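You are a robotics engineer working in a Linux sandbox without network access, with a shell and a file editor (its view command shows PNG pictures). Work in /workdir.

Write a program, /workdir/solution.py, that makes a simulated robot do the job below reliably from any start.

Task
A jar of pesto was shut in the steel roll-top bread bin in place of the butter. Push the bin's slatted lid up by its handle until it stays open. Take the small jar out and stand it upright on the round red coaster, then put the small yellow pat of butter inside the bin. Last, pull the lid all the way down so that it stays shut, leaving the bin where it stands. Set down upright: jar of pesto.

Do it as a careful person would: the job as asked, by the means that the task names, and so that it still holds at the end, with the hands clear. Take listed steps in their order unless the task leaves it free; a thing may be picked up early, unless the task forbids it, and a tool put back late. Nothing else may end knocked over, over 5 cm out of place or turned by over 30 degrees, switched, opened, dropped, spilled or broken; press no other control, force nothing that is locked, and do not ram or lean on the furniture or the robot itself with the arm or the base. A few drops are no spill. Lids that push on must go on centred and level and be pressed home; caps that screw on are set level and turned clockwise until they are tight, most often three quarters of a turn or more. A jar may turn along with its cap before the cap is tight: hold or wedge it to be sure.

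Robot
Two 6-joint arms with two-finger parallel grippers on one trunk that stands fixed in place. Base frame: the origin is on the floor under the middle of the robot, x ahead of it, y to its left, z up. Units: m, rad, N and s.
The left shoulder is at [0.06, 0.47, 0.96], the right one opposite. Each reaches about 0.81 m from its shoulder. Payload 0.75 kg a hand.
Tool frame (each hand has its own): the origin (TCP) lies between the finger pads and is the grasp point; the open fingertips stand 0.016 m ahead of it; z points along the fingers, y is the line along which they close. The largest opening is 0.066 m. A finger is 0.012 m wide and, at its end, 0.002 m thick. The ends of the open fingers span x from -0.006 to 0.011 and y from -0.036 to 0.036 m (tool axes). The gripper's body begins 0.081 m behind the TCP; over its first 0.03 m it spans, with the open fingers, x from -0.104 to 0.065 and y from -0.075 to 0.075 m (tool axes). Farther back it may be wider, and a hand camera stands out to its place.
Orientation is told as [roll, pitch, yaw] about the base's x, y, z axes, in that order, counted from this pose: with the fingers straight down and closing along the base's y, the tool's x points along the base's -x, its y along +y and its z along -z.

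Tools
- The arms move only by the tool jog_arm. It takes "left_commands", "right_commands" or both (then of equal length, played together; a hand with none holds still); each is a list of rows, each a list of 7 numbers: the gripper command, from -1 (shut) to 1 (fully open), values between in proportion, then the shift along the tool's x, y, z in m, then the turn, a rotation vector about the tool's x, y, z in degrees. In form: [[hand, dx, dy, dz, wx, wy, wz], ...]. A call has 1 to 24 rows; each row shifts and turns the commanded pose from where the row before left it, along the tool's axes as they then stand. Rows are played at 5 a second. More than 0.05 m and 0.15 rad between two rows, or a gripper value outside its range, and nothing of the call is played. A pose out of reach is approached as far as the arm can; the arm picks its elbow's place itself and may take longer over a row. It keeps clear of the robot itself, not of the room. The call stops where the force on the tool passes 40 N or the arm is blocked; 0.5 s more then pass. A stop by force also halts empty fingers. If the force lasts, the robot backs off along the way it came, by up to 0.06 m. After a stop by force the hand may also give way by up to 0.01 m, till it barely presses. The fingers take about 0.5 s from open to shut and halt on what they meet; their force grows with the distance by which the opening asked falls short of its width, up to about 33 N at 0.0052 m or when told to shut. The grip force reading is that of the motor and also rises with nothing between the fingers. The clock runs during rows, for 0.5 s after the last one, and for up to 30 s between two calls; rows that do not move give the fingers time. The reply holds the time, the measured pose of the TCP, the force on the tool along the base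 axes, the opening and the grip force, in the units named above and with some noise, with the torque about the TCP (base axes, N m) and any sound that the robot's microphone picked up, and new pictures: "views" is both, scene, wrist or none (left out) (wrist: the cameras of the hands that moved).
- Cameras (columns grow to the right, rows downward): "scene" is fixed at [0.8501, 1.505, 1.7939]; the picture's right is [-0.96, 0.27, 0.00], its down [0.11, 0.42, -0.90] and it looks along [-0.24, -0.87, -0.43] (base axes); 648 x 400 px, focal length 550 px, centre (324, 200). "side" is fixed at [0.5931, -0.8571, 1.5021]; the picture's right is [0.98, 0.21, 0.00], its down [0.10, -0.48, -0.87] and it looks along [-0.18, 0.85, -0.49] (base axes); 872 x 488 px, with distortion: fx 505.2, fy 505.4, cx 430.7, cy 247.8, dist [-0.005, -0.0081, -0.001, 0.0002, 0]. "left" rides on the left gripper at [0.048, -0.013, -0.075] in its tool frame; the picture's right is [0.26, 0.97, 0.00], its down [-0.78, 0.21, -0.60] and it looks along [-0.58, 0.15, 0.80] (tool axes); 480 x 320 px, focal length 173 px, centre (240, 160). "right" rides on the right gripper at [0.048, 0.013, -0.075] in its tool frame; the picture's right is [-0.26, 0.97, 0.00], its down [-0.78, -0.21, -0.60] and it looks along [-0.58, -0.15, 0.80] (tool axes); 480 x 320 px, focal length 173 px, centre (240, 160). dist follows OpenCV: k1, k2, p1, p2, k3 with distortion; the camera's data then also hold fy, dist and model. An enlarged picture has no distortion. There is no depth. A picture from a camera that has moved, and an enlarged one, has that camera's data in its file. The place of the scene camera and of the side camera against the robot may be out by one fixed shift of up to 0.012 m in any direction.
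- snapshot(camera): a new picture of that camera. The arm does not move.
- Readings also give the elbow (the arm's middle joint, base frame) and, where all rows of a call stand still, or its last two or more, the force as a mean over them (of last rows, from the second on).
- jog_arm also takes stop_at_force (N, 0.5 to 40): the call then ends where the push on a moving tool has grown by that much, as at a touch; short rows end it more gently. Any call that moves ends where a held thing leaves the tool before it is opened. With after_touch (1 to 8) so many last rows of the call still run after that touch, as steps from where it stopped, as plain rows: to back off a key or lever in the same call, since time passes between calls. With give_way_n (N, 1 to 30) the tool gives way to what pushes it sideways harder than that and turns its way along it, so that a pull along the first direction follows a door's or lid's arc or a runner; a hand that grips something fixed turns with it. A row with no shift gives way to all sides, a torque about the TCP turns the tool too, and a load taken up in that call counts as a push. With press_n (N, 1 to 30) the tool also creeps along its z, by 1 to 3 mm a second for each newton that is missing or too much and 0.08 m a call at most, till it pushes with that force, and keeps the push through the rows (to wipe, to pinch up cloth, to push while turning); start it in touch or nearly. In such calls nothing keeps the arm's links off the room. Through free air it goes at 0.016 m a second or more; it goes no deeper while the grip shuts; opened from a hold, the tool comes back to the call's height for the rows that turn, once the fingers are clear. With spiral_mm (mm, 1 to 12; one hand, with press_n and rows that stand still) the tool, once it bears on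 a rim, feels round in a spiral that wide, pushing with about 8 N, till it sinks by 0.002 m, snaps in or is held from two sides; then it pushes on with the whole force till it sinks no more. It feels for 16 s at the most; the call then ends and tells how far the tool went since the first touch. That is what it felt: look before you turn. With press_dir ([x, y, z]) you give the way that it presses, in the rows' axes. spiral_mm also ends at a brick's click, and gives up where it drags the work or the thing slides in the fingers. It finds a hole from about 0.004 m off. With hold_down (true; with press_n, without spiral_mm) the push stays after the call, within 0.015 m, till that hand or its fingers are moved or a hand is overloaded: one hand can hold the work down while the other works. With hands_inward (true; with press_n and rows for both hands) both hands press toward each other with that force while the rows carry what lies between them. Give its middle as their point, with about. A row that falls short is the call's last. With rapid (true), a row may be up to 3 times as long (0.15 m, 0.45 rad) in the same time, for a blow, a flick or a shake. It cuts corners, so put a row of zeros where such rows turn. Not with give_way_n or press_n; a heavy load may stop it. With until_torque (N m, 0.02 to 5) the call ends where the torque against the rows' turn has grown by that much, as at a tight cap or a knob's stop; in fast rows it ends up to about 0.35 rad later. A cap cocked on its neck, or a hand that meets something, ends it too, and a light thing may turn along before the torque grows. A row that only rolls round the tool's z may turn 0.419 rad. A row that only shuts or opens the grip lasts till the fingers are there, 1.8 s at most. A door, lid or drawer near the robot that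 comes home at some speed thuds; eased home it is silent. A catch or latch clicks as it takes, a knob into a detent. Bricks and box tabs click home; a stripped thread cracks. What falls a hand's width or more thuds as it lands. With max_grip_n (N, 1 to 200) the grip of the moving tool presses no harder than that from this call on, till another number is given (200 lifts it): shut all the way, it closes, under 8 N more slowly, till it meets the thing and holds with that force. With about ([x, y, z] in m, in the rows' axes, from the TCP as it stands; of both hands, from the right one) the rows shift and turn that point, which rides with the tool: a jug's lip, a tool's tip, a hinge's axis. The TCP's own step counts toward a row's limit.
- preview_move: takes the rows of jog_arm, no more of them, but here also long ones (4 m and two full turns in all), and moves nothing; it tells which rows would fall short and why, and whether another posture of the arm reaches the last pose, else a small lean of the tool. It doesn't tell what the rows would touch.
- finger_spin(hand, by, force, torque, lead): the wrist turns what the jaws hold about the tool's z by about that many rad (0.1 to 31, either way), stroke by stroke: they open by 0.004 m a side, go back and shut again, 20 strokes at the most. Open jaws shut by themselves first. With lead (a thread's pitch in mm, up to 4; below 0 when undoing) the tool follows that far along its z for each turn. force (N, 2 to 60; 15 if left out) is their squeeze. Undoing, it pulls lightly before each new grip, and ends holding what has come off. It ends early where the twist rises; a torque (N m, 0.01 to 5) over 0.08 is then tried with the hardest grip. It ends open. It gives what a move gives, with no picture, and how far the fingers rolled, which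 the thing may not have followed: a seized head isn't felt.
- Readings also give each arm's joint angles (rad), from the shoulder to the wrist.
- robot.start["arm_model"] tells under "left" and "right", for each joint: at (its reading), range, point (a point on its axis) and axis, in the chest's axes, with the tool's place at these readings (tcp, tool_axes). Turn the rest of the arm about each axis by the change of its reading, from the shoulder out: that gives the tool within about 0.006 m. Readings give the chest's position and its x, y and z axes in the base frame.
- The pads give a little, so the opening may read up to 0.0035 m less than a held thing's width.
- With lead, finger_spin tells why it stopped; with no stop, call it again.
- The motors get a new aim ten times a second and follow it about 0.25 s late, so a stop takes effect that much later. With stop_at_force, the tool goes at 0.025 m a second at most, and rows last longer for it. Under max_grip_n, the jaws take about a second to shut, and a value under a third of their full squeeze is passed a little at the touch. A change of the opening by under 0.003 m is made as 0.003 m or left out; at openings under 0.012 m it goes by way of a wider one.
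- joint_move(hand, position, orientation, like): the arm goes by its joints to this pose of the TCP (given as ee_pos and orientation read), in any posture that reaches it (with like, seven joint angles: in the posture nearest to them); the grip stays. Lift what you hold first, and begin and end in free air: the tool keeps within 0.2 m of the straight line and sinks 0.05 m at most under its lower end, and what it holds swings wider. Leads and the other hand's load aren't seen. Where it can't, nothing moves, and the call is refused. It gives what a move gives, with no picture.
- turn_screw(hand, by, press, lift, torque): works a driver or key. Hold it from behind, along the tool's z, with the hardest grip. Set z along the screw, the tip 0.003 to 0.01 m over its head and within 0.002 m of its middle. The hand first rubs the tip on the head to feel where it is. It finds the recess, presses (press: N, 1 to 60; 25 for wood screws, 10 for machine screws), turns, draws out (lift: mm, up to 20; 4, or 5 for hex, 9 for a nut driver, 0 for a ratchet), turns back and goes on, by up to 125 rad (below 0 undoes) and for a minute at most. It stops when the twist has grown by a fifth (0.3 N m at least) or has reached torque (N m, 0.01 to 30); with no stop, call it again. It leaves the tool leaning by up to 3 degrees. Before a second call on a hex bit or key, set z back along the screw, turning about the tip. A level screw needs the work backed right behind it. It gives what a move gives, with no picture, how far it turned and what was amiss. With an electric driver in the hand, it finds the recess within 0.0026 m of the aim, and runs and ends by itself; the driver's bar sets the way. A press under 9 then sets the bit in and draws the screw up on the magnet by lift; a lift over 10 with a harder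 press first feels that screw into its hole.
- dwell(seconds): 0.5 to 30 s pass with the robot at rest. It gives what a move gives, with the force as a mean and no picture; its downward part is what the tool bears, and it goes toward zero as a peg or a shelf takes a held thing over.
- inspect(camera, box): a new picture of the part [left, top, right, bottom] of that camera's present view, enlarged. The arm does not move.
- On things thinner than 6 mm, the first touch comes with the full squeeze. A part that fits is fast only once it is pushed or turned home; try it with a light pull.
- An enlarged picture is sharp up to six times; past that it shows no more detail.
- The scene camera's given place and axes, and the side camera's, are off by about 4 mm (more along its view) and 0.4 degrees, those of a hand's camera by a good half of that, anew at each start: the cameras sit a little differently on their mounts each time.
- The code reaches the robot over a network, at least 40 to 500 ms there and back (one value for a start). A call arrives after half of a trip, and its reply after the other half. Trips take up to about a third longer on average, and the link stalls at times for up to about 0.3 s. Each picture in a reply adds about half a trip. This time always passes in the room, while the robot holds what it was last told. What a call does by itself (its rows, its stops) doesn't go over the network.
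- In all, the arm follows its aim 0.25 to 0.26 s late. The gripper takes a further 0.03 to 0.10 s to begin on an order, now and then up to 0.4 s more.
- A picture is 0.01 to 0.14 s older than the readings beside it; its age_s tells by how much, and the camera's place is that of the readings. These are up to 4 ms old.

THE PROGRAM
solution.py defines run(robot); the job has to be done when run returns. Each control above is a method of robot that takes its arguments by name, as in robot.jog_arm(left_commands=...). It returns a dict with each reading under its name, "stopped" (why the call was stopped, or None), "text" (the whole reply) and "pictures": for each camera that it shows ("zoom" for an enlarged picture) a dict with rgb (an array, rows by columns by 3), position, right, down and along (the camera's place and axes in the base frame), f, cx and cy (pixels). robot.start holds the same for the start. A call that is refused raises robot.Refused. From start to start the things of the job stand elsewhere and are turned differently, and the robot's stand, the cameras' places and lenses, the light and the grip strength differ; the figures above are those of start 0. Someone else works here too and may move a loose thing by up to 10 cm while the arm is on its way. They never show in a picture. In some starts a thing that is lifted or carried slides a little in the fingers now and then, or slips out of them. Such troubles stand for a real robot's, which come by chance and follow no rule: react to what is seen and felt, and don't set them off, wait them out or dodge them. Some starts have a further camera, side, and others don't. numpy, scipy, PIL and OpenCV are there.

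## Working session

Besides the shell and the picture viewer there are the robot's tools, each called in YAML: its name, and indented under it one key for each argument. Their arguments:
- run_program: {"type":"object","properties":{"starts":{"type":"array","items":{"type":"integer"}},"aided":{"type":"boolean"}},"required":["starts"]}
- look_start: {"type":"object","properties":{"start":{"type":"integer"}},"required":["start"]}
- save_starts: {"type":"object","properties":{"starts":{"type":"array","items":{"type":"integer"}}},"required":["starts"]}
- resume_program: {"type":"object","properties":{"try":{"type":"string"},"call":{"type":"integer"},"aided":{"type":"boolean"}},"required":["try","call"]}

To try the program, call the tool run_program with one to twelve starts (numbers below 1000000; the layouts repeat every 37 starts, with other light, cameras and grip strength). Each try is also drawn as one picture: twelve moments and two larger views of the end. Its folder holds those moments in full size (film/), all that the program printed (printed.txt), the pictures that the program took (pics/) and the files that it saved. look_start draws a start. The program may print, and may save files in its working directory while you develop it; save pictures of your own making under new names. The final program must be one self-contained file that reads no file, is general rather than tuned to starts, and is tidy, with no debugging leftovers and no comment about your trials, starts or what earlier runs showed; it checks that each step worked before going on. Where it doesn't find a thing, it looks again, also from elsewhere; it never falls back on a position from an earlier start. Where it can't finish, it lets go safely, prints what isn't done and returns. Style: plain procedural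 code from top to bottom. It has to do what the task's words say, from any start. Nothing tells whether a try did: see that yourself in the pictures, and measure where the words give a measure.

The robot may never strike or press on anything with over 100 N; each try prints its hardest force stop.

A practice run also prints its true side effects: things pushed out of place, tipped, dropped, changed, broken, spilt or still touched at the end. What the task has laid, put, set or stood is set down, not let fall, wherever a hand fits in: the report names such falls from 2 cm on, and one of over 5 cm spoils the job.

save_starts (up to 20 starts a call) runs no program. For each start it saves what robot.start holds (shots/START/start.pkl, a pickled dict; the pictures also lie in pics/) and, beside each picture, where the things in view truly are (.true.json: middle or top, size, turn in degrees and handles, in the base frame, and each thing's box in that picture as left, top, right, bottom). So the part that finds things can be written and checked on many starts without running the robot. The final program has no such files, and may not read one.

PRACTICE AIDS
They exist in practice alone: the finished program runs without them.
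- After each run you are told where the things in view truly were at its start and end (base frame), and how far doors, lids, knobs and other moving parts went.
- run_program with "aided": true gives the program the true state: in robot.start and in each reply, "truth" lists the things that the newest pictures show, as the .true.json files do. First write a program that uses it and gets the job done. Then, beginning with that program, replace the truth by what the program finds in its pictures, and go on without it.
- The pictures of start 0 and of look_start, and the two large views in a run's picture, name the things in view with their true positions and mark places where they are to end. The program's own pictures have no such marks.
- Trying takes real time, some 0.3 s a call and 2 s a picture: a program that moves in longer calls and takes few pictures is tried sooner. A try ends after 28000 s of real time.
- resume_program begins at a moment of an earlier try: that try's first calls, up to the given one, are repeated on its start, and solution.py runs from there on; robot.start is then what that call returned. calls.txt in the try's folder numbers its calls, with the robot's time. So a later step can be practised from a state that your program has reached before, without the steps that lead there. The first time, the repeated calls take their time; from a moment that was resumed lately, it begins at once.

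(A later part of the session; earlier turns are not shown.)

```bash
cd /workdir && ls && wc -l src/*.py && cat build.sh && cat src/a_base.py src/b_move.py
```

```text
build.sh
c1.pkl
c1.py
c10.py
c11.py
c12.py
c13.py
c2.py
c3.pkl
c3.py
c4.py
c5.py
c6.py
c7.pkl
c7.py
c8.py
c9.py
fake.py
fit.py
geo.pkl
geo.py
kin.py
lib.py
mont.py
old
pics
runs
shots
solution.py
src
start0
t1.py
t2.py
t3.py
t4.py
t5.py
t6.py
t7.py
t8.py
truth.py
v
vis.py
  128 src/a_base.py
  106 src/b_move.py
  285 src/c_see.py
   96 src/c_things.py
  104 src/c_zplan.py
   28 src/d_lid.py
   52 src/x_test.py
   53 src/z_dev.py
  852 total
cd /workdir; cat src/[a-d]_*.py ${1:-src/x_test.py} src/z_dev.py > solution.py
"""Open the bread bin, stand its jar on the coaster, put the butter in, shut the lid."""
import cv2
import numpy as np
from scipy.ndimage import gaussian_filter1d, map_coordinates
from scipy.optimize import least_squares
from scipy.spatial.transform import Rotation

# The bin's own frame: origin on the counter under the hinge's middle, x to the back, y along the hinge.
COUNTER = 0.91
HINGE = np.array([0.0, 0.0, 0.134])
BAR = np.array([-0.144, 0.0, 0.032])
SEAMS = np.array([[-123.5, -120.2, -114, -103.7, -89.2, -70.5, -52.3, -30, -6], [0] * 9,
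                  [10, 33.4, 56.8, 77.6, 96.2, 111.5, 122.8, 131, 133.5]]).T / 1000
BIN_FLOOR = 0.006
LID_OPEN = np.radians(105)
JAR_RADIUS, JAR_HEIGHT, CAP_RADIUS, CAP_HEIGHT = 0.025, 0.07, 0.022, 0.012
COASTER_RADIUS, COASTER_HEIGHT, COASTER_RED = 0.045, 0.005, 0.039
BUTTER = np.array([0.03, 0.024, 0.014])

SHOULDER = {"left": np.array([0.06, 0.47, 0.96]), "right": np.array([0.06, -0.47, 0.96])}
SIDE = {"left": -1, "right": 1}
UPPER_ARM, FOREARM, HAND, ELBOW_KINK = 0.3058, 0.3, 0.1997, 0.1958
TOOL_DOWN = np.diag([-1.0, 1.0, -1.0])
TOOL_AHEAD = np.array([[0.0, 0.0, 1.0], [0.0, 1.0, 0.0], [-1.0, 0.0, 0.0]])
WIDEST = 0.066
UP = np.array([0.0, 0.0, 1.0])

# What the pictures of the bin have taught so far, and its covariance: the bin's x, y and heading,
# the lid's angle, then for each arm the errors of its six joint readings and of its camera's place.
KNOWN = np.zeros(22)
DOUBT = np.zeros((22, 22))
LID = 3
JOINTS = {"left": slice(4, 10), "right": slice(13, 19)}
LENS = {"left": slice(10, 13), "right": slice(19, 22)}

ARM = {"left": {}, "right": {}}
THINGS = {}


# ---------------------------------------------------------------- geometry

def rot(vector):
    return Rotation.from_rotvec(vector).as_matrix()


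def rotvec(matrix):
    return Rotation.from_matrix(matrix).as_rotvec()


def norm(vector):
    return float(np.linalg.norm(vector))


def columns(*values):
    return np.stack(np.broadcast_arrays(*values), axis=-1)


def tool_axes(heading, pitch, roll=0.0):
    """Fingers pointing along `heading`, `pitch` below level and closing level if not rolled (degrees)."""
    return Rotation.from_euler("ZYZ", columns(heading, pitch + 90, roll), degrees=True).as_matrix()


def heading_to(hand, point):
    way = point - SHOULDER[hand]
    return np.degrees(np.arctan2(way[..., 1], way[..., 0]))


def bin_pose():
    return np.r_[KNOWN[:2], COUNTER], rot(KNOWN[2] * UP)


def from_bin(points):
    origin, axes = bin_pose()
    return np.asarray(points) @ axes.T + origin


def to_bin(points):
    origin, axes = bin_pose()
    return (np.asarray(points) - origin) @ axes


def with_lid(points, angle):
    """Where points of the shut lid are once it is turned up by `angle`."""
    return (np.asarray(points) - HINGE) @ rot([0, angle, 0]).T + HINGE


def forward(hand, q):
    side = SIDE[hand]
    waist = rot([0, 0, side * q[0]])
    elbow = SHOULDER[hand] + waist @ rot([0, q[1] + ELBOW_KINK, 0]) @ (UPPER_ARM * UP)
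    forearm = waist @ rot([0, q[1] + q[2] - np.pi / 2, 0])
    axes = forearm @ rot([side * q[3], 0, 0]) @ rot([0, q[4], 0]) @ rot([side * q[5], 0, 0]) @ TOOL_AHEAD
    return elbow + FOREARM * forearm[:, 0] + HAND * axes[:, 2], axes


def inverse(hand, points, axes):
    """Joint angles for tool poses; the elbow comes out straight where a pose is out of reach."""
    side = SIDE[hand]
    x, y, z = (points - HAND * axes[..., 2] - SHOULDER[hand]).T
    bend = np.arccos(np.clip((x * x + y * y + z * z - UPPER_ARM ** 2 - FOREARM ** 2) / (2 * UPPER_ARM * FOREARM), -1, 1))
    waist, elbow = np.arctan2(y, x), bend + ELBOW_KINK
    shoulder = (np.arctan2(np.hypot(x, y), z) - ELBOW_KINK
                - np.arctan2(FOREARM * np.sin(bend), UPPER_ARM + FOREARM * np.cos(bend)))
    forearm = Rotation.from_euler("ZY", columns(waist, shoulder + elbow - np.pi / 2))
    m = forearm.inv().as_matrix() @ axes @ TOOL_AHEAD.T
    return columns(side * waist, shoulder, elbow, side * np.arctan2(m[..., 1, 0], -m[..., 2, 0]),
                   np.arccos(np.clip(m[..., 0, 0], -1, 1)), side * np.arctan2(m[..., 0, 1], m[..., 0, 2]))


def between(first, last, shares):
    """Poses at these shares of the straight way from one pose to another."""
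    turns = rot(np.outer(shares, rotvec(last[1] @ first[1].T)))
    return first[0] + np.outer(shares, last[0] - first[0]), turns @ first[1]


def search(score, spread, stages, count, brood=1500):
    """Maximise score(guesses, stage) round zero by keeping and varying the best of many guesses."""
    random = np.random.default_rng(0)
    guesses = random.uniform(-1, 1, (count, len(spread))) * spread
    for k, stage in enumerate(stages):
        scores = score(guesses, stage)
        best = guesses[np.argsort(-scores)[:max(5, int(brood / 7.5 * 0.6 ** k))]]
        a, b, c = best[random.integers(len(best), size=(3, brood))]
        noise = random.normal(size=a.shape) * spread * 0.12 * 0.65 ** k
        guesses = np.vstack([best, a + 0.3 * (b - c) * random.random((brood, 1)) + noise * random.random((brood, 1))])
    return best[0], float(scores.max())


# ---------------------------------------------------------------- moving the arms

def note(reply):
    """Keep the newest readings of both arms."""
    for hand, arm in ARM.items():
        if hand + "_ee_pos" in reply:
            axes = Rotation.from_euler("xyz", reply[hand + "_orientation"]).as_matrix() @ TOOL_DOWN
            arm.update(read=(np.array(reply[hand + "_ee_pos"]), axes), opening=reply[hand + "_opening"])
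    return reply


def begin(robot):
    note(robot.start)
    for arm in ARM.values():
        arm.update(aim=arm["read"], home=arm["read"], grip=1.0, load=np.zeros((0, 3)), lead=np.zeros(6), bias=np.zeros(6))
    THINGS.clear()
    KNOWN[:] = 0
    DOUBT[:] = np.diag(np.r_[np.zeros(4), np.tile([0.016, 0.012, 0.014, 0.04, 0.03, 0.04, 0.002, 0.002, 0.002], 2)] ** 2)


def true_joints(hand):
    return inverse(hand, *ARM[hand]["read"]) + KNOWN[JOINTS[hand]]


def true_pose(hand):
    return forward(hand, true_joints(hand))


def lead_for(q, way):
    """How far soft joints have to be told past q to get there against sag and friction, moving that way."""
    lever = UPPER_ARM * np.sin(q[1] + ELBOW_KINK) + FOREARM / 2 * np.sin(q[1] + q[2]) + 0.025
    friction = np.array([0.002, 0.0095 + 0.027 * lever, 0.004, 0.001, 0.002, 0.001])
    sag = np.array([0, 0.085 * lever - 0.0065, 0, 0, 0, 0])
    return way * friction - sag


def play(robot, hand, aims, **options):
    """Send commanded poses as rows. Returns why the arm was stopped, or None."""
    arm = ARM[hand]
    rows = []
    for point, axes in aims:
        last_point, last_axes = arm["aim"]
        shift, turn = point - last_point, rotvec(last_axes.T @ axes)
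        parts = int(max(norm(shift) / 0.048, norm(turn) / 0.145)) + 1
        for k in range(parts):
            step = (last_axes @ rot(turn * k / parts)).T @ shift / parts
            rows.append([float(v) for v in (arm["grip"], *step, *np.degrees(turn / parts))])
        arm["aim"] = point, axes
    for part in np.array_split(rows, -(-len(rows) // 24)):
        reply = note(robot.jog_arm(**{hand + "_commands": part.tolist()}, **options))
        if reply["stopped"]:
            trace("stopped", hand, reply["stopped"])
            arm["aim"] = arm["read"]
            return reply["stopped"]
    return None


def travel(robot, hand, poses, speed=0.12, free=True):
    """Go along straight lines through true poses. Returns why the arm was stopped, or None."""
    arm = ARM[hand]
    pose, q = true_pose(hand), true_joints(hand)
    start, turned_at, path = q, q.copy(), []
    for goal in poses:
        qs = np.unwrap(np.vstack([q, inverse(hand, *between(pose, goal, np.linspace(0, 1, 25)))]), axis=0)[1:]
        stretch = np.clip((qs[1:, 2:3] - 0.3) / 0.8, 0.3, 1.0)
        joint_time = (np.abs(np.diff(qs, axis=0)) / stretch / [0.5, 0.35, 0.5, 0.8, 0.7, 0.9]).max(axis=1)
        clock = np.r_[0, np.cumsum(np.maximum(joint_time, norm(goal[0] - pose[0]) / 24 / speed) + 1e-6)]
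        for t in np.linspace(0, clock[-1], int(clock[-1] / 0.2) + 2)[1:]:
            path.append(np.array([np.interp(t, clock, column) for column in qs.T]))
        pose, q = goal, qs[-1]
    aims = []
    for q in path:
        moved = np.abs(q - turned_at) > 0.002
        arm["lead"][moved] = np.sign(q - turned_at)[moved]
        turned_at[moved] = q[moved]
        aims.append(forward(hand, q - KNOWN[JOINTS[hand]] + lead_for(q, arm["lead"]) + arm["bias"]))
    stopped = play(robot, hand, aims + aims[-1:])
    if free and not stopped:
        now = true_joints(hand)
        error = (q - now + np.pi) % (2 * np.pi) - np.pi
        learnt = (np.abs(now - start) > 0.003) | (error * arm["lead"] > 0.002)
        arm["bias"] = np.clip(arm["bias"] + 0.7 * error * learnt, -0.02, 0.02)
    return stopped


def move(robot, hand, poses, speed=0.12, within=0.012):
    """Travel through free air and close in on the last pose. True if the tool got there."""
    for attempt in range(4):
        stopped = travel(robot, hand, poses, speed)
        here = true_pose(hand)[0]
        trace("move", hand, attempt, np.round((here - poses[-1][0]) * 1000, 1))
        if not stopped and norm(here - poses[-1][0]) < within:
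            return True
        nearest = int(np.argmin([norm(point - here) for point, _ in poses])) if stopped else len(poses) - 1
        poses, speed = poses[nearest:], speed / 2 if stopped else speed
    return not stopped and norm(here - poses[-1][0]) < within + 0.006


def set_fingers(robot, hand, width, force=200):
    """Open or shut the fingers with the arm at rest. Returns the opening that is read then."""
    arm = ARM[hand]
    arm["grip"] = 2 * width / WIDEST - 1
    play(robot, hand, [arm["aim"]] * (3 if force == 200 else 7), max_grip_n=force)
    return arm["opening"]
```

```bash
cd /workdir && cat src/c_see.py
```

```text
# ---------------------------------------------------------------- pictures

def straightened(picture):
    if picture.get("dist") is None:
        return picture
    lens = np.array([[picture["f"], 0, picture["cx"]], [0, picture.get("fy", picture["f"]), picture["cy"]], [0, 0, 1]])
    plain = lens.copy()
    plain[1, 1] = picture["f"]
    return dict(picture, rgb=cv2.undistort(picture["rgb"], lens, np.array(picture["dist"], float), None, plain), dist=None)


def camera_axes(picture):
    return np.array([picture["right"], picture["down"], picture["along"]]).T


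def project(picture, points):
    seen = (np.asarray(points) - picture["position"]) @ camera_axes(picture)
    return seen[..., :2] / np.maximum(seen[..., 2:], 1e-3) * picture["f"] + [picture["cx"], picture["cy"]]


def fixed_picture(robot, camera):
    return straightened(robot.snapshot(camera=camera)["pictures"][camera])


def hand_picture(robot, hand):
    """A picture from a hand's camera, with the camera's place corrected like the tool's."""
    picture = dict(note(robot.snapshot(camera=hand))["pictures"][hand])
    (read_point, read_axes), (point, axes) = ARM[hand]["read"], true_pose(hand)
    picture["position"] = point + axes @ (read_axes.T @ (picture["position"] - read_point) + KNOWN[LENS[hand]])
    for axis in ("right", "down", "along"):
        picture[axis] = axes @ read_axes.T @ picture[axis]
    picture["hidden"] = finger_mask(picture, hand)
    return picture


def finger_lines(opening, side):
    """Three edges of one finger's outline, in tool axes: along its pad, along its back and across its end."""
    lines = np.array([[[-2.1, 0.4, 12], [-18.8, 4.8, -35]], [[8.5, 4.4, 12], [16.2, 20.2, -25]], [[-2, 0.3, 13.9], [4, 0, 15.6]]])
    return (lines / 1000 + [0, opening / 2, 0]) * [1, side, 1]


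def finger_mask(picture, hand):
    point, axes = true_pose(hand)
    mask = np.zeros(picture["rgb"].shape[:2], np.uint8)
    for side in (-1, 1):
        ends = project(picture, finger_lines(ARM[hand]["opening"], side) @ axes.T + point)
        corners = np.vstack([*ends, ends[:2, 0] + 8 * (ends[:2, 1] - ends[:2, 0])])
        cv2.fillConvexPoly(mask, cv2.convexHull(corners.astype(np.int32)), 1)
    return cv2.dilate(mask, np.ones((7, 7), np.uint8)) > 0


def edge_fields(rgb, widths, hidden=None):
    """For each width, 16 maps (one per direction) that are high within that many pixels of such an edge."""
    grey = cv2.GaussianBlur(np.sqrt(rgb.astype(np.float32).mean(axis=2) + 8), (0, 0), 0.8)
    gx, gy = 100 * cv2.Sobel(grey, cv2.CV_32F, 1, 0), 100 * cv2.Sobel(grey, cv2.CV_32F, 0, 1)
    low = max(35.0, 1.3 * np.percentile(np.hypot(gx, gy), 35))
    edges = cv2.Canny(gx.astype(np.int16), gy.astype(np.int16), low, 2 * low, L2gradient=True) > 0
    if hidden is not None:
        edges &= ~hidden
    across = np.arctan2(cv2.GaussianBlur(2 * gx * gy, (0, 0), 1.5), cv2.GaussianBlur(gx * gx - gy * gy, (0, 0), 1.5)) / 2
    distances = []
    for k in range(16):
        along = np.abs((across - k * np.pi / 16) % np.pi - np.pi / 2) < 0.19
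        distances.append(np.minimum(cv2.distanceTransform((~(edges & along)).astype(np.uint8), cv2.DIST_L2, 3), 100))
    fields = {}
    for width in set(widths):
        size = int(8 * width + 15) | 1
        near = np.exp(-0.5 * (np.array(distances) / width) ** 2)
        field = np.array([one - 0.8 * cv2.blur(one, (size, size)) for one in near], np.float32)
        if hidden is not None:
            field[:, hidden] = 0.1
        field[:, [0, -1], :] = field[:, :, [0, -1]] = 0.05
        fields[width] = field
    return [fields[width] for width in widths]


def edge_points(lines, spacing):
    """Points and directions along lines given as (from, to, weight)."""
    points, ways = [], []
    for first, last, weight in lines:
        first, last = np.asarray(first), np.asarray(last)
        count = max(1, round(norm(last - first) * weight / spacing))
        points.append(first + np.outer((np.arange(count) + 0.5) / count, last - first))
        ways.append(np.tile(last - first, (count, 1)))
    return np.vstack(points).T.astype(np.float32), np.vstack(ways).T.astype(np.float32)


def edge_match(picture, field, model, turns, origins):
    """How well a model's edges lie on the picture's, for each of many poses."""
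    camera = camera_axes(picture)
    turns = (camera.T @ turns).astype(np.float32)
    origins = ((origins - picture["position"]) @ camera).astype(np.float32)
    scores = []
    for i in range(0, len(turns), 1000):
        seen, way = turns[i:i + 1000] @ model[0] + origins[i:i + 1000, :, None], turns[i:i + 1000] @ model[1]
        depth = np.maximum(seen[:, 2], 1e-3)
        x, y = seen[:, 0] / depth, seen[:, 1] / depth
        direction = np.round(np.arctan2(way[:, 1] - y * way[:, 2], way[:, 0] - x * way[:, 2]) * (16 / np.pi))
        column = np.clip(x * picture["f"] + picture["cx"], 0, field.shape[2] - 1).astype(int)
        row = np.clip(y * picture["f"] + picture["cy"], 0, field.shape[1] - 1).astype(int)
        scores.append(field[direction.astype(int) % 16, row, column].mean(axis=1))
    return np.concatenate(scores)


def edge_offsets(picture, spots, across, reach):
    """How far from each spot the nearest strong edge or thin line lies, looking `across`; NaN where none does."""
    steps, sideways = np.arange(-reach - 2, reach + 2.1, 0.5), np.arange(-3, 4)
    grid = (spots[:, None, None] - 0.5 + across[:, None, None] * steps[:, None, None]
            + (across[:, ::-1] * [1, -1])[:, None, None] * sideways[:, None])
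    tone = np.where(picture["hidden"], np.nan, np.sqrt(picture["rgb"].mean(axis=2) + 8))
    profile = map_coordinates(tone, [grid[..., 1], grid[..., 0]], order=1, cval=np.nan).mean(axis=2)
    energy = gaussian_filter1d(np.nan_to_num(profile[:, 2:] - profile[:, :-2]) ** 2, 2.2, axis=1)
    peak = np.argmax((energy * np.exp(-0.5 * (steps[1:-1] / reach) ** 2))[:, 1:-1], axis=1)
    before, top, after = (energy[np.arange(len(peak)), peak + k] for k in range(3))
    offsets = steps[peak + 2] + 0.25 * np.clip((before - after) / np.minimum(before - 2 * top + after, -1e-9), -2, 2)
    return np.where(np.isfinite(profile).all(axis=1) & (top > 0.01) & (np.abs(offsets) < reach), offsets, np.nan)


def settle(picture, pixels, guess, reaches, weight):
    """Refine a guess, given in standard deviations, till the edge points that pixels() gives lie on edges."""
    unit = np.eye(len(guess))
    for reach in reaches:
        spots = pixels(guess, 0.0)
        across = (pixels(guess, 0.01) - spots)[:, ::-1] * [1, -1]
        across /= np.linalg.norm(across, axis=1, keepdims=True) + 1e-9
        offsets = edge_offsets(picture, spots, across, reach)
        slopes = np.array([((pixels(guess + 0.01 * change, 0.0) - spots) * across).sum(axis=1) for change in unit]) / 0.01
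        weighted = slopes * np.nan_to_num(weight / (1 + (4 * offsets / reach) ** 2))
        left_over = np.linalg.inv(unit + weighted @ slopes.T)
        guess = guess + left_over @ (weighted @ np.nan_to_num(offsets) - guess)
    trace_fit(picture, pixels(guess, 0.0), offsets)
    return guess, left_over, int((np.abs(offsets) < 1).sum())


def sight_on_fingers(robot, hand):
    """Find how the hand's camera sits on its mount from where it sees the open fingers."""
    picture = hand_picture(robot, hand)
    picture.update(rgb=np.minimum(picture["rgb"], 70), hidden=False)
    point, axes = true_pose(hand)
    points, ways = edge_points([(*line, 1) for side in (-1, 1) for line in finger_lines(ARM[hand]["opening"], side)], 0.003)

    def pixels(guess, along):
        return project(picture, ((points + along * ways).T - 0.002 * guess) @ axes.T + point)

    guess, _, matched = settle(picture, pixels, np.zeros(3), (20, 16, 12, 9, 6, 4, 3, 3), 1.0)
    trace("fingers", hand, np.round(guess * 2, 1), matched, points.shape[1])
    if matched > 0.6 * points.shape[1]:
        KNOWN[LENS[hand]] += 0.002 * guess
        DOUBT[LENS[hand], LENS[hand]] = np.eye(3) * 0.0007 ** 2


# ---------------------------------------------------------------- seeing the bin

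def lid_lines(eye, angle):
    """The edges of the lid and its handle that show from `eye`, in the bin's frame."""
    eye = with_lid(eye, -angle)
    half = np.array([0, 0.186, 0])
    outward = np.cross(np.diff(SEAMS, axis=0), [0, 1, 0])
    sight = (eye - SEAMS[:8]) * [1, 0, 1]
    facing = (sight * outward).sum(axis=1) / np.linalg.norm(sight, axis=1) / np.linalg.norm(outward, axis=1)
    shows = facing > 0.15 if angle < 0.5 else facing < -0.15
    seams = SEAMS if angle < 0.5 else SEAMS * 0.98
    lines = [(seams[i] - half, seams[i] + half, 1) for i in range(9) if shows[min(i, 7)] and shows[max(i - 1, 0)]]
    lines += [(seams[i] + s * half, seams[i + 1] + s * half, 3) for i in range(8) for s in (-1, 1)
              if shows[i] or eye[1] * s > 0.25]
    if facing[0] > -0.1:
        for first, last in (([0, -0.038, 0], [0, 0.038, 0]), ([0.008, -0.05, 0], [0.02, -0.05, 0]),
                            ([0.008, 0.05, 0], [0.02, 0.05, 0])):
            first, last = BAR + first, BAR + last
            flank = np.cross(last - first, eye - first)
            lines += [(first + s * flank / norm(flank), last + s * flank / norm(flank), 2) for s in (-0.0045, 0.0045)]
    return [(with_lid(first, angle), with_lid(last, angle), weight) for first, last, weight in lines]


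def body_lines(eye, angle):
    """The edges of the bin's body that show from `eye`, in the bin's frame."""
    lines = [([-0.116, -0.18, 0], [-0.116, 0.18, 0], 0.5)]
    if angle >= 0.5:
        lines += [([x, -0.18, z], [x, 0.18, z], 1) for x, z in ((-0.116, 0.0065), (0.014, 0.123))]
        for y in (-0.181, 0.181):
            rim = [[-0.115 * np.cos(arc), y, 0.0105 + 0.114 * np.sin(arc)] for arc in np.linspace(0, 1.4, 9)]
            lines += [(first, last, 2) for first, last in zip(rim, rim[1:])]
    elif eye[2] > 0.127 + 0.3 * abs(eye[0]):
        lines += [([x, -0.18, 0.125], [x, 0.18, 0.125], 1) for x in (0.014, 0.112)]
        lines += [([0.01, y, 0.125], [0.112, y, 0.125], 2) for y in (-0.185, 0.185)]
    for y in (-0.185, 0.185):
        if eye[1] * np.sign(y) > 0.3:
            lines += [([0.112, y, 0], [0.112, y, 0.125], 1), ([-0.116, y, 0], [0.112, y, 0], 1)]
    return lines


def bin_in_fixed_picture(picture):
    """The shut bin's origin and heading as one fixed camera sees it, and how well that fits."""
    ahead = np.array([0.58, 0.0, COUNTER])
    eye = picture["position"] - ahead
    model = edge_points(lid_lines(eye, 0.0) + body_lines(eye, 0.0), 0.025)
    widths = np.maximum(np.array([5, 5, 4, 3, 3, 2, 2, 2]) / 1000 * picture["f"] / norm(eye), 1.0)

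    def score(guesses, field):
        return edge_match(picture, field, model, rot(guesses * UP), ahead + guesses * [1, 1, 0])

    best, fit = search(score, np.array([0.18, 0.45, 0.45]), edge_fields(picture["rgb"], widths), 60000)
    return best + ahead * [1, 1, 0], fit


def find_bin(robot):
    """Find the shut bin with the fixed cameras, trusting each most across its line of sight."""
    pictures = [fixed_picture(robot, camera) for camera in ("scene", "side") if camera in robot.start["pictures"]]
    found = [(*bin_in_fixed_picture(picture), picture["position"]) for picture in pictures]
    best = max(found, key=lambda one: one[1])[0]
    found = [(pose, eye) for pose, fit, eye in found if fit > 0.22 and norm((pose - best)[:2]) < 0.06]
    if not found:
        return False
    trust = []
    for pose, eye in found:
        sight = np.r_[pose[:2], COUNTER] - eye
        across = np.eye(3) - np.outer(sight, sight) / (sight @ sight)
        across[2, :] = across[:, 2] = 0
        trust.append(across / 0.012 ** 2 + np.diag([0, 0, 1 / 0.025 ** 2]))
    DOUBT[:4, :] = DOUBT[:, :4] = 0
    DOUBT[:3, :3] = np.linalg.inv(sum(trust))
    KNOWN[:4] = *DOUBT[:3, :3] @ sum(t @ pose for t, (pose, _) in zip(trust, found)), 0.0
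    trace("bin", np.round(KNOWN[:3], 3), len(found))
    return True


def doubt_bin(shift, lid):
    """Allow for the bin having slid, and its lid having turned, by about so much."""
    DOUBT[:4, :4] += np.diag([shift, shift, 4 * shift, lid]) ** 2


def view_effect(hand, eye):
    """How a change of KNOWN shifts and turns the hand's camera against the bin, and turns the lid."""
    effect = np.zeros((7, len(KNOWN)))
    q = true_joints(hand)
    point, axes = forward(hand, q)
    for k, change in enumerate(1e-5 * np.eye(6)):
        moved_point, moved_axes = forward(hand, q + change)
        turn = rotvec(moved_axes @ axes.T)
        effect[:6, JOINTS[hand].start + k] = np.r_[moved_point - point + np.cross(turn, eye - point), turn] / 1e-5
    effect[:3, LENS[hand]] = axes
    effect[:2, :2] = -np.eye(2)
    effect[:6, 2] = -np.r_[np.cross(UP, eye - bin_pose()[0]), UP]
    effect[6, LID] = 1
    return effect


def sight_on_bin(robot, hand):
    """Improve KNOWN from a picture of the bin by this hand's camera. False if the bin doesn't show in it."""
    picture = hand_picture(robot, hand)
    eye, (origin, axes) = picture["position"], bin_pose()
    effect = view_effect(hand, eye)
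    doubt = effect @ DOUBT @ effect.T + np.diag([0.0007] * 3 + [0.005] * 3 + [0.002]) ** 2
    scale = np.linalg.cholesky(doubt)
    models = [edge_points(lines(to_bin(eye), KNOWN[LID]), 0.015) for lines in (body_lines, lid_lines)]
    counts = [points.shape[1] for points, _ in models]

    def poses(guesses):
        errors = guesses @ scale.T
        back = rot(-errors[:, 3:6])
        turns, origins = back @ axes, eye + np.einsum("nij,nj->ni", back, origin - eye - errors[:, :3])
        lids = turns @ rot(np.outer(errors[:, 6], [0, 1, 0]))
        return (turns, origins), (lids, origins + (turns - lids) @ HINGE)

    def score(guesses, field):
        fits = [edge_match(picture, field, model, *pose) for model, pose in zip(models, poses(guesses))]
        return np.average(fits, axis=0, weights=counts) - 0.002 * (guesses ** 2).sum(axis=1)

    def pixels(guess, along):
        return np.vstack([project(picture, (points + along * ways).T @ turns[0].T + origins[0])
                          for (points, ways), (turns, origins) in zip(models, poses(guess[None]))])

    fields = edge_fields(picture["rgb"], [4, 3, 3, 2.5, 2, 2, 1.5, 1.5], picture["hidden"])
    guess, fit = search(score, np.full(7, 2.7), fields, 40000)
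    guess, left_over, matched = settle(picture, pixels, guess, (4, 4, 3, 3, 2.5, 2.5), 0.4)
    trace("sight", hand, "fit %.2f matched %d of %d, %.1f sigma" % (fit, matched, sum(counts), norm(guess)))
    if fit < 0.2 or matched < 40 or norm(guess) > 6:
        return False
    gain = DOUBT @ effect.T @ np.linalg.inv(scale).T
    KNOWN[:] += gain @ guess
    DOUBT[:] -= gain @ (np.eye(7) - left_over) @ gain.T
    trace_known(hand)
    return True
```

```bash
cd /workdir && cat src/c_things.py src/c_zplan.py src/d_lid.py src/x_test.py src/z_dev.py
```

```text
# ---------------------------------------------------------------- seeing the jar, the coaster and the butter

def circle(radius, height, count=32):
    arc = np.arange(count) * 2 * np.pi / count
    return columns(radius * np.cos(arc), radius * np.sin(arc), height)


def coloured_part(name):
    """Points round the part of a thing that has its colour, counted from the middle of its foot."""
    if name == "jar":
        return np.vstack([circle(CAP_RADIUS, JAR_HEIGHT - CAP_HEIGHT), circle(CAP_RADIUS, JAR_HEIGHT)])
    if name == "coaster":
        return circle(COASTER_RED, COASTER_HEIGHT)
    return np.array([[x, y, z] for x in (-0.5, 0.5) for y in (-0.5, 0.5) for z in (0, 1)]) * BUTTER


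def ground_at(place, name):
    """The height of what a thing would stand on at this place."""
    x, y, _ = to_bin(np.r_[place[:2], COUNTER])
    if abs(x) < 0.116 and abs(y) < 0.183:
        return COUNTER + BIN_FLOOR
    if name != "coaster" and "coaster" in THINGS and norm((place - THINGS["coaster"]["foot"])[:2]) < COASTER_RADIUS:
        return COUNTER + COASTER_HEIGHT
    return COUNTER


def patches(picture, name):
    """The picture's patches of the thing's colour, as masks. Red ones with a cork rim are the coaster's."""
    rgb = cv2.GaussianBlur(picture["rgb"].astype(np.float32), (0, 0), 0.6)
    lit = rgb[(rgb.min(axis=2) > 60) & (rgb.max(axis=2) < 245)]
    if len(lit):
        rgb /= np.median(lit / lit.mean(axis=1, keepdims=True), axis=0)
    red, green, blue = rgb.transpose(2, 0, 1)
    cork = (green - blue > 0.1 * red + 3) & (red > 1.15 * green)
    if name == "butter":
        strength = green - blue - 1.5 * np.maximum(np.abs(red - 1.06 * green) - 0.1 * green, 0)
        seeds = strength > 0.17 * green + 8
    else:
        strength = red - green - 1.5 * np.abs(green - blue)
        seeds = strength > 0.35 * red + 8
    count, labels, stats, _ = cv2.connectedComponentsWithStats(cv2.morphologyEx(seeds.astype(np.uint8), cv2.MORPH_CLOSE, np.ones((3, 3))))
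    for label in np.argsort(-stats[1:, 4])[:25] + 1:
        seed = (labels == label) & seeds
        if seed.sum() < 25:
            continue
        near = cv2.dilate(seed.astype(np.uint8), np.ones((5, 5))) > 0
        mask = near & (strength > 0.55 * np.percentile(strength[seed], 30))
        if name == "butter" or (cork[near & ~mask].mean() > 0.3) == (name == "coaster"):
            yield mask


def outline_of(picture, mask):
    """Directions in the picture, and how far the patch reaches along each, where nothing cuts it off."""
    rows, cols = np.nonzero(mask)
    ways = circle(1, 0, 36)[:, :2]
    reach = columns(cols + 0.5, rows + 0.5) @ ways.T
    cut = np.ones(mask.shape, bool)
    cut[2:-2, 2:-2] = False
    cut = (cut | picture["hidden"])[rows, cols]
    whole = ~(cut[:, None] & (reach > reach.max(axis=0) - 0.7)).any(axis=0)
    return ways[whole], reach.max(axis=0)[whole] + 0.3


def fit_outline(picture, outline, points_for, guess, scale):
    """Vary a guess till the points' outline is the patch's. Returns it, and the share of the outline that fits."""
    ways, reach = outline

    def misfit(guess):
        return (project(picture, points_for(guess)) @ ways.T).max(axis=0) - reach

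    slack = 0.7 + 0.0008 * picture["f"] / norm(points_for(guess).mean(axis=0) - picture["position"])
    guess = least_squares(misfit, guess, x_scale=scale, loss="soft_l1", f_scale=slack).x
    fitted = least_squares(misfit, guess, x_scale=scale, loss="cauchy", f_scale=slack / 2)
    return fitted.x, np.exp(-0.5 * (fitted.fun / slack) ** 2).sum() / 36 - (fitted.fun < -2.5 * slack).sum() / 18


def spot(picture, name):
    """Where the picture shows the thing standing: its foot, its heading and how sure that is; or None."""
    part, found = coloured_part(name), []
    for mask in patches(picture, name):
        rows, cols = np.nonzero(mask)
        ray = camera_axes(picture) @ [cols.mean() + 0.5 - picture["cx"], rows.mean() + 0.5 - picture["cy"], picture["f"]]
        place = picture["position"] + ray * (COUNTER + 0.003 + part[:, 2].mean() - picture["position"][2]) / min(ray[2], -1e-3)
        outline = outline_of(picture, mask)
        x, y, _ = to_bin(place)
        if len(outline[0]) < 16 or not (-0.25 < x < 0.22 and -0.75 < y < 0.3):
            continue
        for heading in (0.0, 0.8, 1.6, 2.4) if name == "butter" else (0.0,):
            ground = ground_at(place, name)
            best, sure = fit_outline(picture, outline, lambda g: part @ rot(g[2] * UP * (name == "butter")).T + [g[0], g[1], ground],
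                                     np.r_[place[:2], heading], [0.01, 0.01, 0.5])
            foot = np.r_[best[:2], ground_at(best, name)]
            found.append({"foot": foot, "heading": np.degrees(best[2]), "sure": sure, "pixels": int(mask.sum())})
    return sorted(found, key=lambda one: -one["sure"])


# ---------------------------------------------------------------- room for the hand

def block(x, y, z, step=0.016):
    grid = [np.linspace(a, b, int(np.ceil((b - a) / step)) + 1) for a, b in (x, y, z)]
    points = np.stack(np.meshgrid(*grid), -1).reshape(-1, 3)
    return points[((points == points.min(axis=0)) | (points == points.max(axis=0))).any(axis=1)]


def hand_points(hand, width):
    """Points on the fingers, rail, both camera bodies and wrist, in tool axes."""
    fingers = []
    for z in np.linspace(0.016, -0.08, 8):
        broad = np.interp(z, [-0.08, -0.06, -0.045, 0.016], [0.012, 0.02, 0.029, 0.006])
        thick = np.interp(z, [-0.035, 0.016], [0.025, 0.003])
        fingers += [[x, s * (width / 2 + y), z] for x in (-broad, broad) for y in (0, thick) for s in (-1, 1)]
    camera = 0.013 * SIDE[hand]
    return np.vstack([fingers, block((-0.032, 0.032), (-0.075, 0.075), (-0.111, -0.081), 0.03),
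                      block((0.04, 0.065), (camera - 0.012, camera + 0.012), (-0.095, -0.07), 0.03),
                      block((-0.104, -0.05), (-0.022, 0.022), (-0.125, -0.075), 0.03),
                      block((-0.035, 0.035), (-0.04, 0.04), (-0.24, -0.12), 0.045)])


def body_of(hand):
    return np.vstack([hand_points(hand, ARM[hand]["opening"]), ARM[hand]["load"]])


def gaps(points):
    """How far each point is from the bin, its lid, the counter and the things that stand about."""
    local = to_bin(points).astype(np.float32)
    x, y, z = local[..., 0], np.abs(local[..., 1]), local[..., 2]
    beside = np.maximum(y - 0.186, 0)
    outside = np.where(x < 0, np.hypot(x, np.maximum(z - 0.01, 0)) - 0.117, np.maximum(z - 0.127, x - 0.112))
    near = np.hypot(np.maximum(outside, 0), np.maximum(np.abs(y - 0.183) - 0.003, 0))
    roof = np.hypot(np.maximum(np.abs(x - 0.0625) - 0.0495, 0), z - 0.123)
    bar = with_lid(BAR, KNOWN[LID])
    handle = np.hypot(np.hypot(x - bar[0], z - bar[2]), np.maximum(y - 0.05, 0)) - 0.005
    shut = with_lid(local, -KNOWN[LID]).astype(np.float32)
    ahead, up = 0.002 - shut[..., 0], shut[..., 2] - 0.01
    lid = np.hypot(np.hypot(np.maximum(ahead, 0), np.maximum(up, 0)) - 0.123, np.minimum(np.minimum(ahead, up), 0))
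    ground = np.where((y < 0.19) & (x > -0.125), BIN_FLOOR, 0)
    counter = np.hypot(np.maximum(-0.16 - x, 0), np.maximum(z - ground, 0)) + 0.008
    clutter = np.maximum(0.175 - x, z - 0.35)
    found = [near, np.hypot(np.minimum(roof, lid), beside), handle, counter, clutter]
    for name, (radius, height) in (("jar", (JAR_RADIUS, JAR_HEIGHT)), ("butter", (0.02, BUTTER[2]))):
        if name in THINGS:
            way = points - THINGS[name]["foot"]
            found.append(np.hypot(np.maximum(np.hypot(way[..., 0], way[..., 1]) - radius, 0), np.maximum(way[..., 2] - height, 0)))
    return np.maximum(np.min(found, axis=0), 0)


def trouble(hand, poses, body):
    """A cost for each pose that soars as the body comes near something or a joint near the end of its range."""
    points, axes = poses
    crowding = np.exp(-gaps(points[:, None] + body @ axes.transpose(0, 2, 1)) / 0.005).sum(axis=1)
    q = inverse(hand, points, axes)
    slack = columns(q[:, 2] - 0.68, q[:, 4] - 0.2, 2.1 - q[:, 4], 2.85 - np.abs(q[:, 3]), 2.85 - np.abs(q[:, 5]))
    return crowding + np.exp(-np.maximum(slack, -0.5) / 0.08).sum(axis=1)


def route(hand, start, goal, body):
    """Poses for a short way from start to goal that keeps the body clear of everything."""
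    shares = np.linspace(0, 1, 31)
    straight, axes = between(start, goal, shares)
    tents = np.array([np.interp(shares, [0, 0.3, 0.7, 1], np.eye(4)[k]) for k in (1, 2)]).T

    def score(guesses, stage):
        paths = straight + tents @ guesses.reshape(-1, 2, 3)
        costs = trouble(hand, (paths.reshape(-1, 3), np.tile(axes, (len(paths), 1, 1))), body).reshape(len(paths), -1)
        steps = np.linalg.norm(np.diff(paths, axis=1), axis=2)
        return -((costs[:, 1:] + costs[:, :-1] + 0.15) * (steps + 0.002)).sum(axis=1)

    if trouble(hand, (straight, axes), body).max() < 0.05:
        return [goal]
    best, fit = search(score, np.full(6, 0.17), range(7), 300, 100)
    path = straight + tents @ best.reshape(2, 3)
    trace_route(hand, path, axes, body, best)
    return [(path[9], axes[9]), (path[21], axes[21]), goal]


def go(robot, hand, goal, speed=0.15, within=0.012):
    """Take the hand, with what it holds, round everything to a pose in free air. True if it got there."""
    return move(robot, hand, route(hand, true_pose(hand), goal, body_of(hand)), speed, within)


def easiest(hand, poses_for, spread, body, fuss=0.1):
    """Among variations of up to `spread`, the one whose poses give the least trouble; and that trouble."""
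    def score(guesses, stage):
        costs = sum(trouble(hand, poses, body) for poses in poses_for(*guesses.T))
        return -costs - fuss * ((guesses / spread) ** 2 + (guesses / spread) ** 12).sum(axis=1)

    best, fit = search(score, spread, range(6), 600, 150)
    return [(points[0], axes[0]) for points, axes in poses_for(*best[:, None])], -fit


def view_of(hand, target, distance, pitch, turn=0.0):
    """A pose near the one asked for, from which the hand's camera sees the target above the fingers."""
    def poses_for(farther, steeper, turned):
        axes = tool_axes(heading_to(hand, target) + turn + turned, pitch + steeper)
        sight = np.outer(distance + farther, [-0.25, 0, 0.97]) + [0.048, 0, -0.075]
        return [(target - np.einsum("nij,nj->ni", axes, sight), axes)]

    return easiest(hand, poses_for, np.array([0.1, 30, 40]), body_of(hand), 0.5)[0][0]


# ---------------------------------------------------------------- the lid

def handle_pose(angle, back=0.0, above=0.0):
    """The left tool's pose for holding the handle's bar with the lid at `angle`, or short of that by `back`."""
    bar = with_lid(BAR, angle)
    way = bar - to_bin(SHOULDER["left"])
    slant = np.radians(max(-32, np.degrees(np.arctan2(way[1], way[0])) + np.interp(angle, [1.0, 1.8], [28, 10])))
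    pitch = np.radians(np.interp(angle, [0, LID_OPEN], [15, 37]))
    closing = np.array([np.sin(pitch), 0, np.cos(pitch)])
    fingers = np.array([np.cos(slant) * np.cos(pitch), np.sin(slant), -np.cos(slant) * np.sin(pitch)])
    axes = np.c_[np.cross(closing, fingers), closing, fingers]
    return from_bin(bar - (back + 0.002) * fingers + above * closing), bin_pose()[1] @ axes


def handle_arc(start, end):
    return [handle_pose(angle) for angle in np.linspace(start, end, int(abs(end - start) / 0.1) + 2)[1:]]


def angle_in_hand():
    """The lid's angle, told from where the left hand holds its handle."""
    x, _, z = to_bin(true_pose("left")[0]) - HINGE
    return np.arctan2(z, -x) - np.arctan2(BAR[2] - HINGE[2], -BAR[0])


def bin_view(hand, pitch, distance, y=0.0):
    return view_of(hand, from_bin([-0.09, y, 0.06]), distance, pitch, -25 * SIDE[hand])


def swing(robot, a, b):
    for x, y in zip(np.linspace(a, b, 5)[:-1], np.linspace(a, b, 5)[1:]):
        travel(robot, "left", handle_arc(np.radians(x), np.radians(y)), 0.07, free=False)
        trace("!arc", round(y), "hand %.1f" % np.degrees(angle_in_hand()), _lid(), np.round((true_pose("left")[0] - handle_pose(np.radians(y))[0]) * 1000, 1), ARM["left"]["opening"])

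def run(robot):
    begin(robot)
    find_bin(robot)
    go(robot, "right", bin_view("right", 55, 0.27, -0.04))
    sight_on_bin(robot, "right")
    go(robot, "right", ARM["right"]["home"])
    go(robot, "left", bin_view("left", 60, 0.25))
    sight_on_bin(robot, "left")
    set_fingers(robot, "left", 0.034)
    go(robot, "left", handle_pose(0, 0.06), within=0.005)
    sight_on_bin(robot, "left")
    move(robot, "left", [handle_pose(0, 0.0)], 0.05, within=0.003)
    hand_picture(robot, "left")
    trace("!opening", set_fingers(robot, "left", 0.0, 5), _lid())
    swing(robot, 0, 103)
    hand_picture(robot, "left")
    KNOWN[LID] = angle_in_hand()
    set_fingers(robot, "left", 0.02)
    move(robot, "left", [handle_pose(KNOWN[LID], 0.06, 0.003)], 0.05)
    hand_picture(robot, "left")
    set_fingers(robot, "left", 0.066)
    trace("!lid", _lid())
    THINGS["jar"] = {"foot": from_bin([-0.048, -0.07, 0.006])}
    for hand in ("left", "right"):
        for pitch, distance, y, dh in ((50, 0.28, -0.03, 0), (25, 0.28, -0.03, 5), (35, 0.18, -0.07, 0), (65, 0.3, -0.08, -10), (35, 0.25, -0.12, -20)):
            target = from_bin([-0.06, y, 0.06])
            go(robot, hand, view_of(hand, target, distance, pitch, -(25 + dh) * SIDE[hand]))
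            hand_picture(robot, hand)
        if hand == "right":
            for y, p in ((-0.35, 75), (-0.5, 85)):
                target = from_bin([0.02, y, 0.0])
                go(robot, hand, view_of(hand, target, 0.33, p, -10))
                hand_picture(robot, hand)
        go(robot, hand, ARM[hand]["home"])
    trace("!lid", _lid())
    set_fingers(robot, "left", 0.026)
    a = np.degrees(KNOWN[LID])
    go(robot, "left", handle_pose(KNOWN[LID], 0.06, 0.003), within=0.004)
    move(robot, "left", [handle_pose(KNOWN[LID], 0.0, 0.002)], 0.05, within=0.004)
    trace("!opening", set_fingers(robot, "left", 0.0, 5), _lid())
    swing(robot, a, -2)
    set_fingers(robot, "left", 0.03)
    move(robot, "left", [handle_pose(0, 0.06)], 0.05)
    KNOWN[LID] = 0
    doubt_bin(0.005, 0.03)
    sight_on_bin(robot, "left")
    go(robot, "left", ARM["left"]["home"])
import pickle as _pickle
_LOG = []
_T = [0.0]
_OUT = []
def trace(*a):
    line = f"[{_T[0]:.0f}] " + " ".join(str(x) for x in a)
    _OUT.append(line)
    if a[0] in ("stopped",) or str(a[0]).startswith("!"):
        print(line)
def trace_fit(picture, spots, offsets):
    im = cv2.resize(picture["rgb"], None, fx=2, fy=2, interpolation=cv2.INTER_CUBIC)
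    for u, o in zip(spots, offsets):
        if np.abs(u).max() < 1000:
            cv2.circle(im, tuple(np.round(u * 2 - .5).astype(int)), 1, (0, 255, 0) if abs(o) < 1 else (255, 0, 0) if o == o else (0, 100, 255), -1)
    trace_picture("fit", im)
def trace_picture(name, im):
    cv2.imwrite(f"dbg_{len(_LOG):03d}_{name}.jpg", np.ascontiguousarray(im[:, :, ::-1]))
def trace_known(hand):
    trace("   known", np.round(KNOWN[:2], 4), np.round(np.degrees(KNOWN[2:4]), 1), np.round(np.degrees(KNOWN[JOINTS[hand]]), 1), np.round(KNOWN[LENS[hand]] * 1000, 1), _lid())
def trace_route(hand, path, axes, body, best):
    g = gaps(path[:, None] + body @ axes.transpose(0, 2, 1)).min(axis=1)
    q = inverse(hand, path, axes)
    trace("route", hand, np.round(best, 2), "gap %.0f (ends %.0f %.0f) elbow %.2f wrist %.2f" % (g.min() * 1000, g[0] * 1000, g[-1] * 1000, q[:, 2].min(), q[:, 4].min()))
def _truth(name):
    for _, _, r, _ in _LOG[::-1]:
        for t in r.get("truth") or []:
            if t["name"] == name: return t
def _lid():
    L = _truth("bread bin lid")
    return L and (L["pivot"][:2], round(float(np.degrees(np.arctan2(-L["axis"][0], L["axis"][1]))), 1), L["now"])
class _Spy:
    def __init__(s, r):
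        s.r, s.start, s.Refused = r, r.start, r.Refused
        _LOG.append(("start", {}, r.start, None))
    def __getattr__(s, n):
        def f(**k):
            import copy
            state = copy.deepcopy((ARM, KNOWN, DOUBT, THINGS))
            o = getattr(s.r, n)(**k)
            _T[0] = o.get("time_s") or _T[0]
            _LOG.append((n, k, o, state))
            for line in o["text"].split("\n"):
                if "sound" in line.lower() or "heard" in line.lower(): trace("!sound", line)
            return o
        return f
_run = run
def run(robot):
    try:
        _run(_Spy(robot))
    finally:
        trace("!end")
        _pickle.dump(_LOG, open("log.pkl", "wb"))
        open("trace.txt", "w").write("\n".join(_OUT) + "\n")
```

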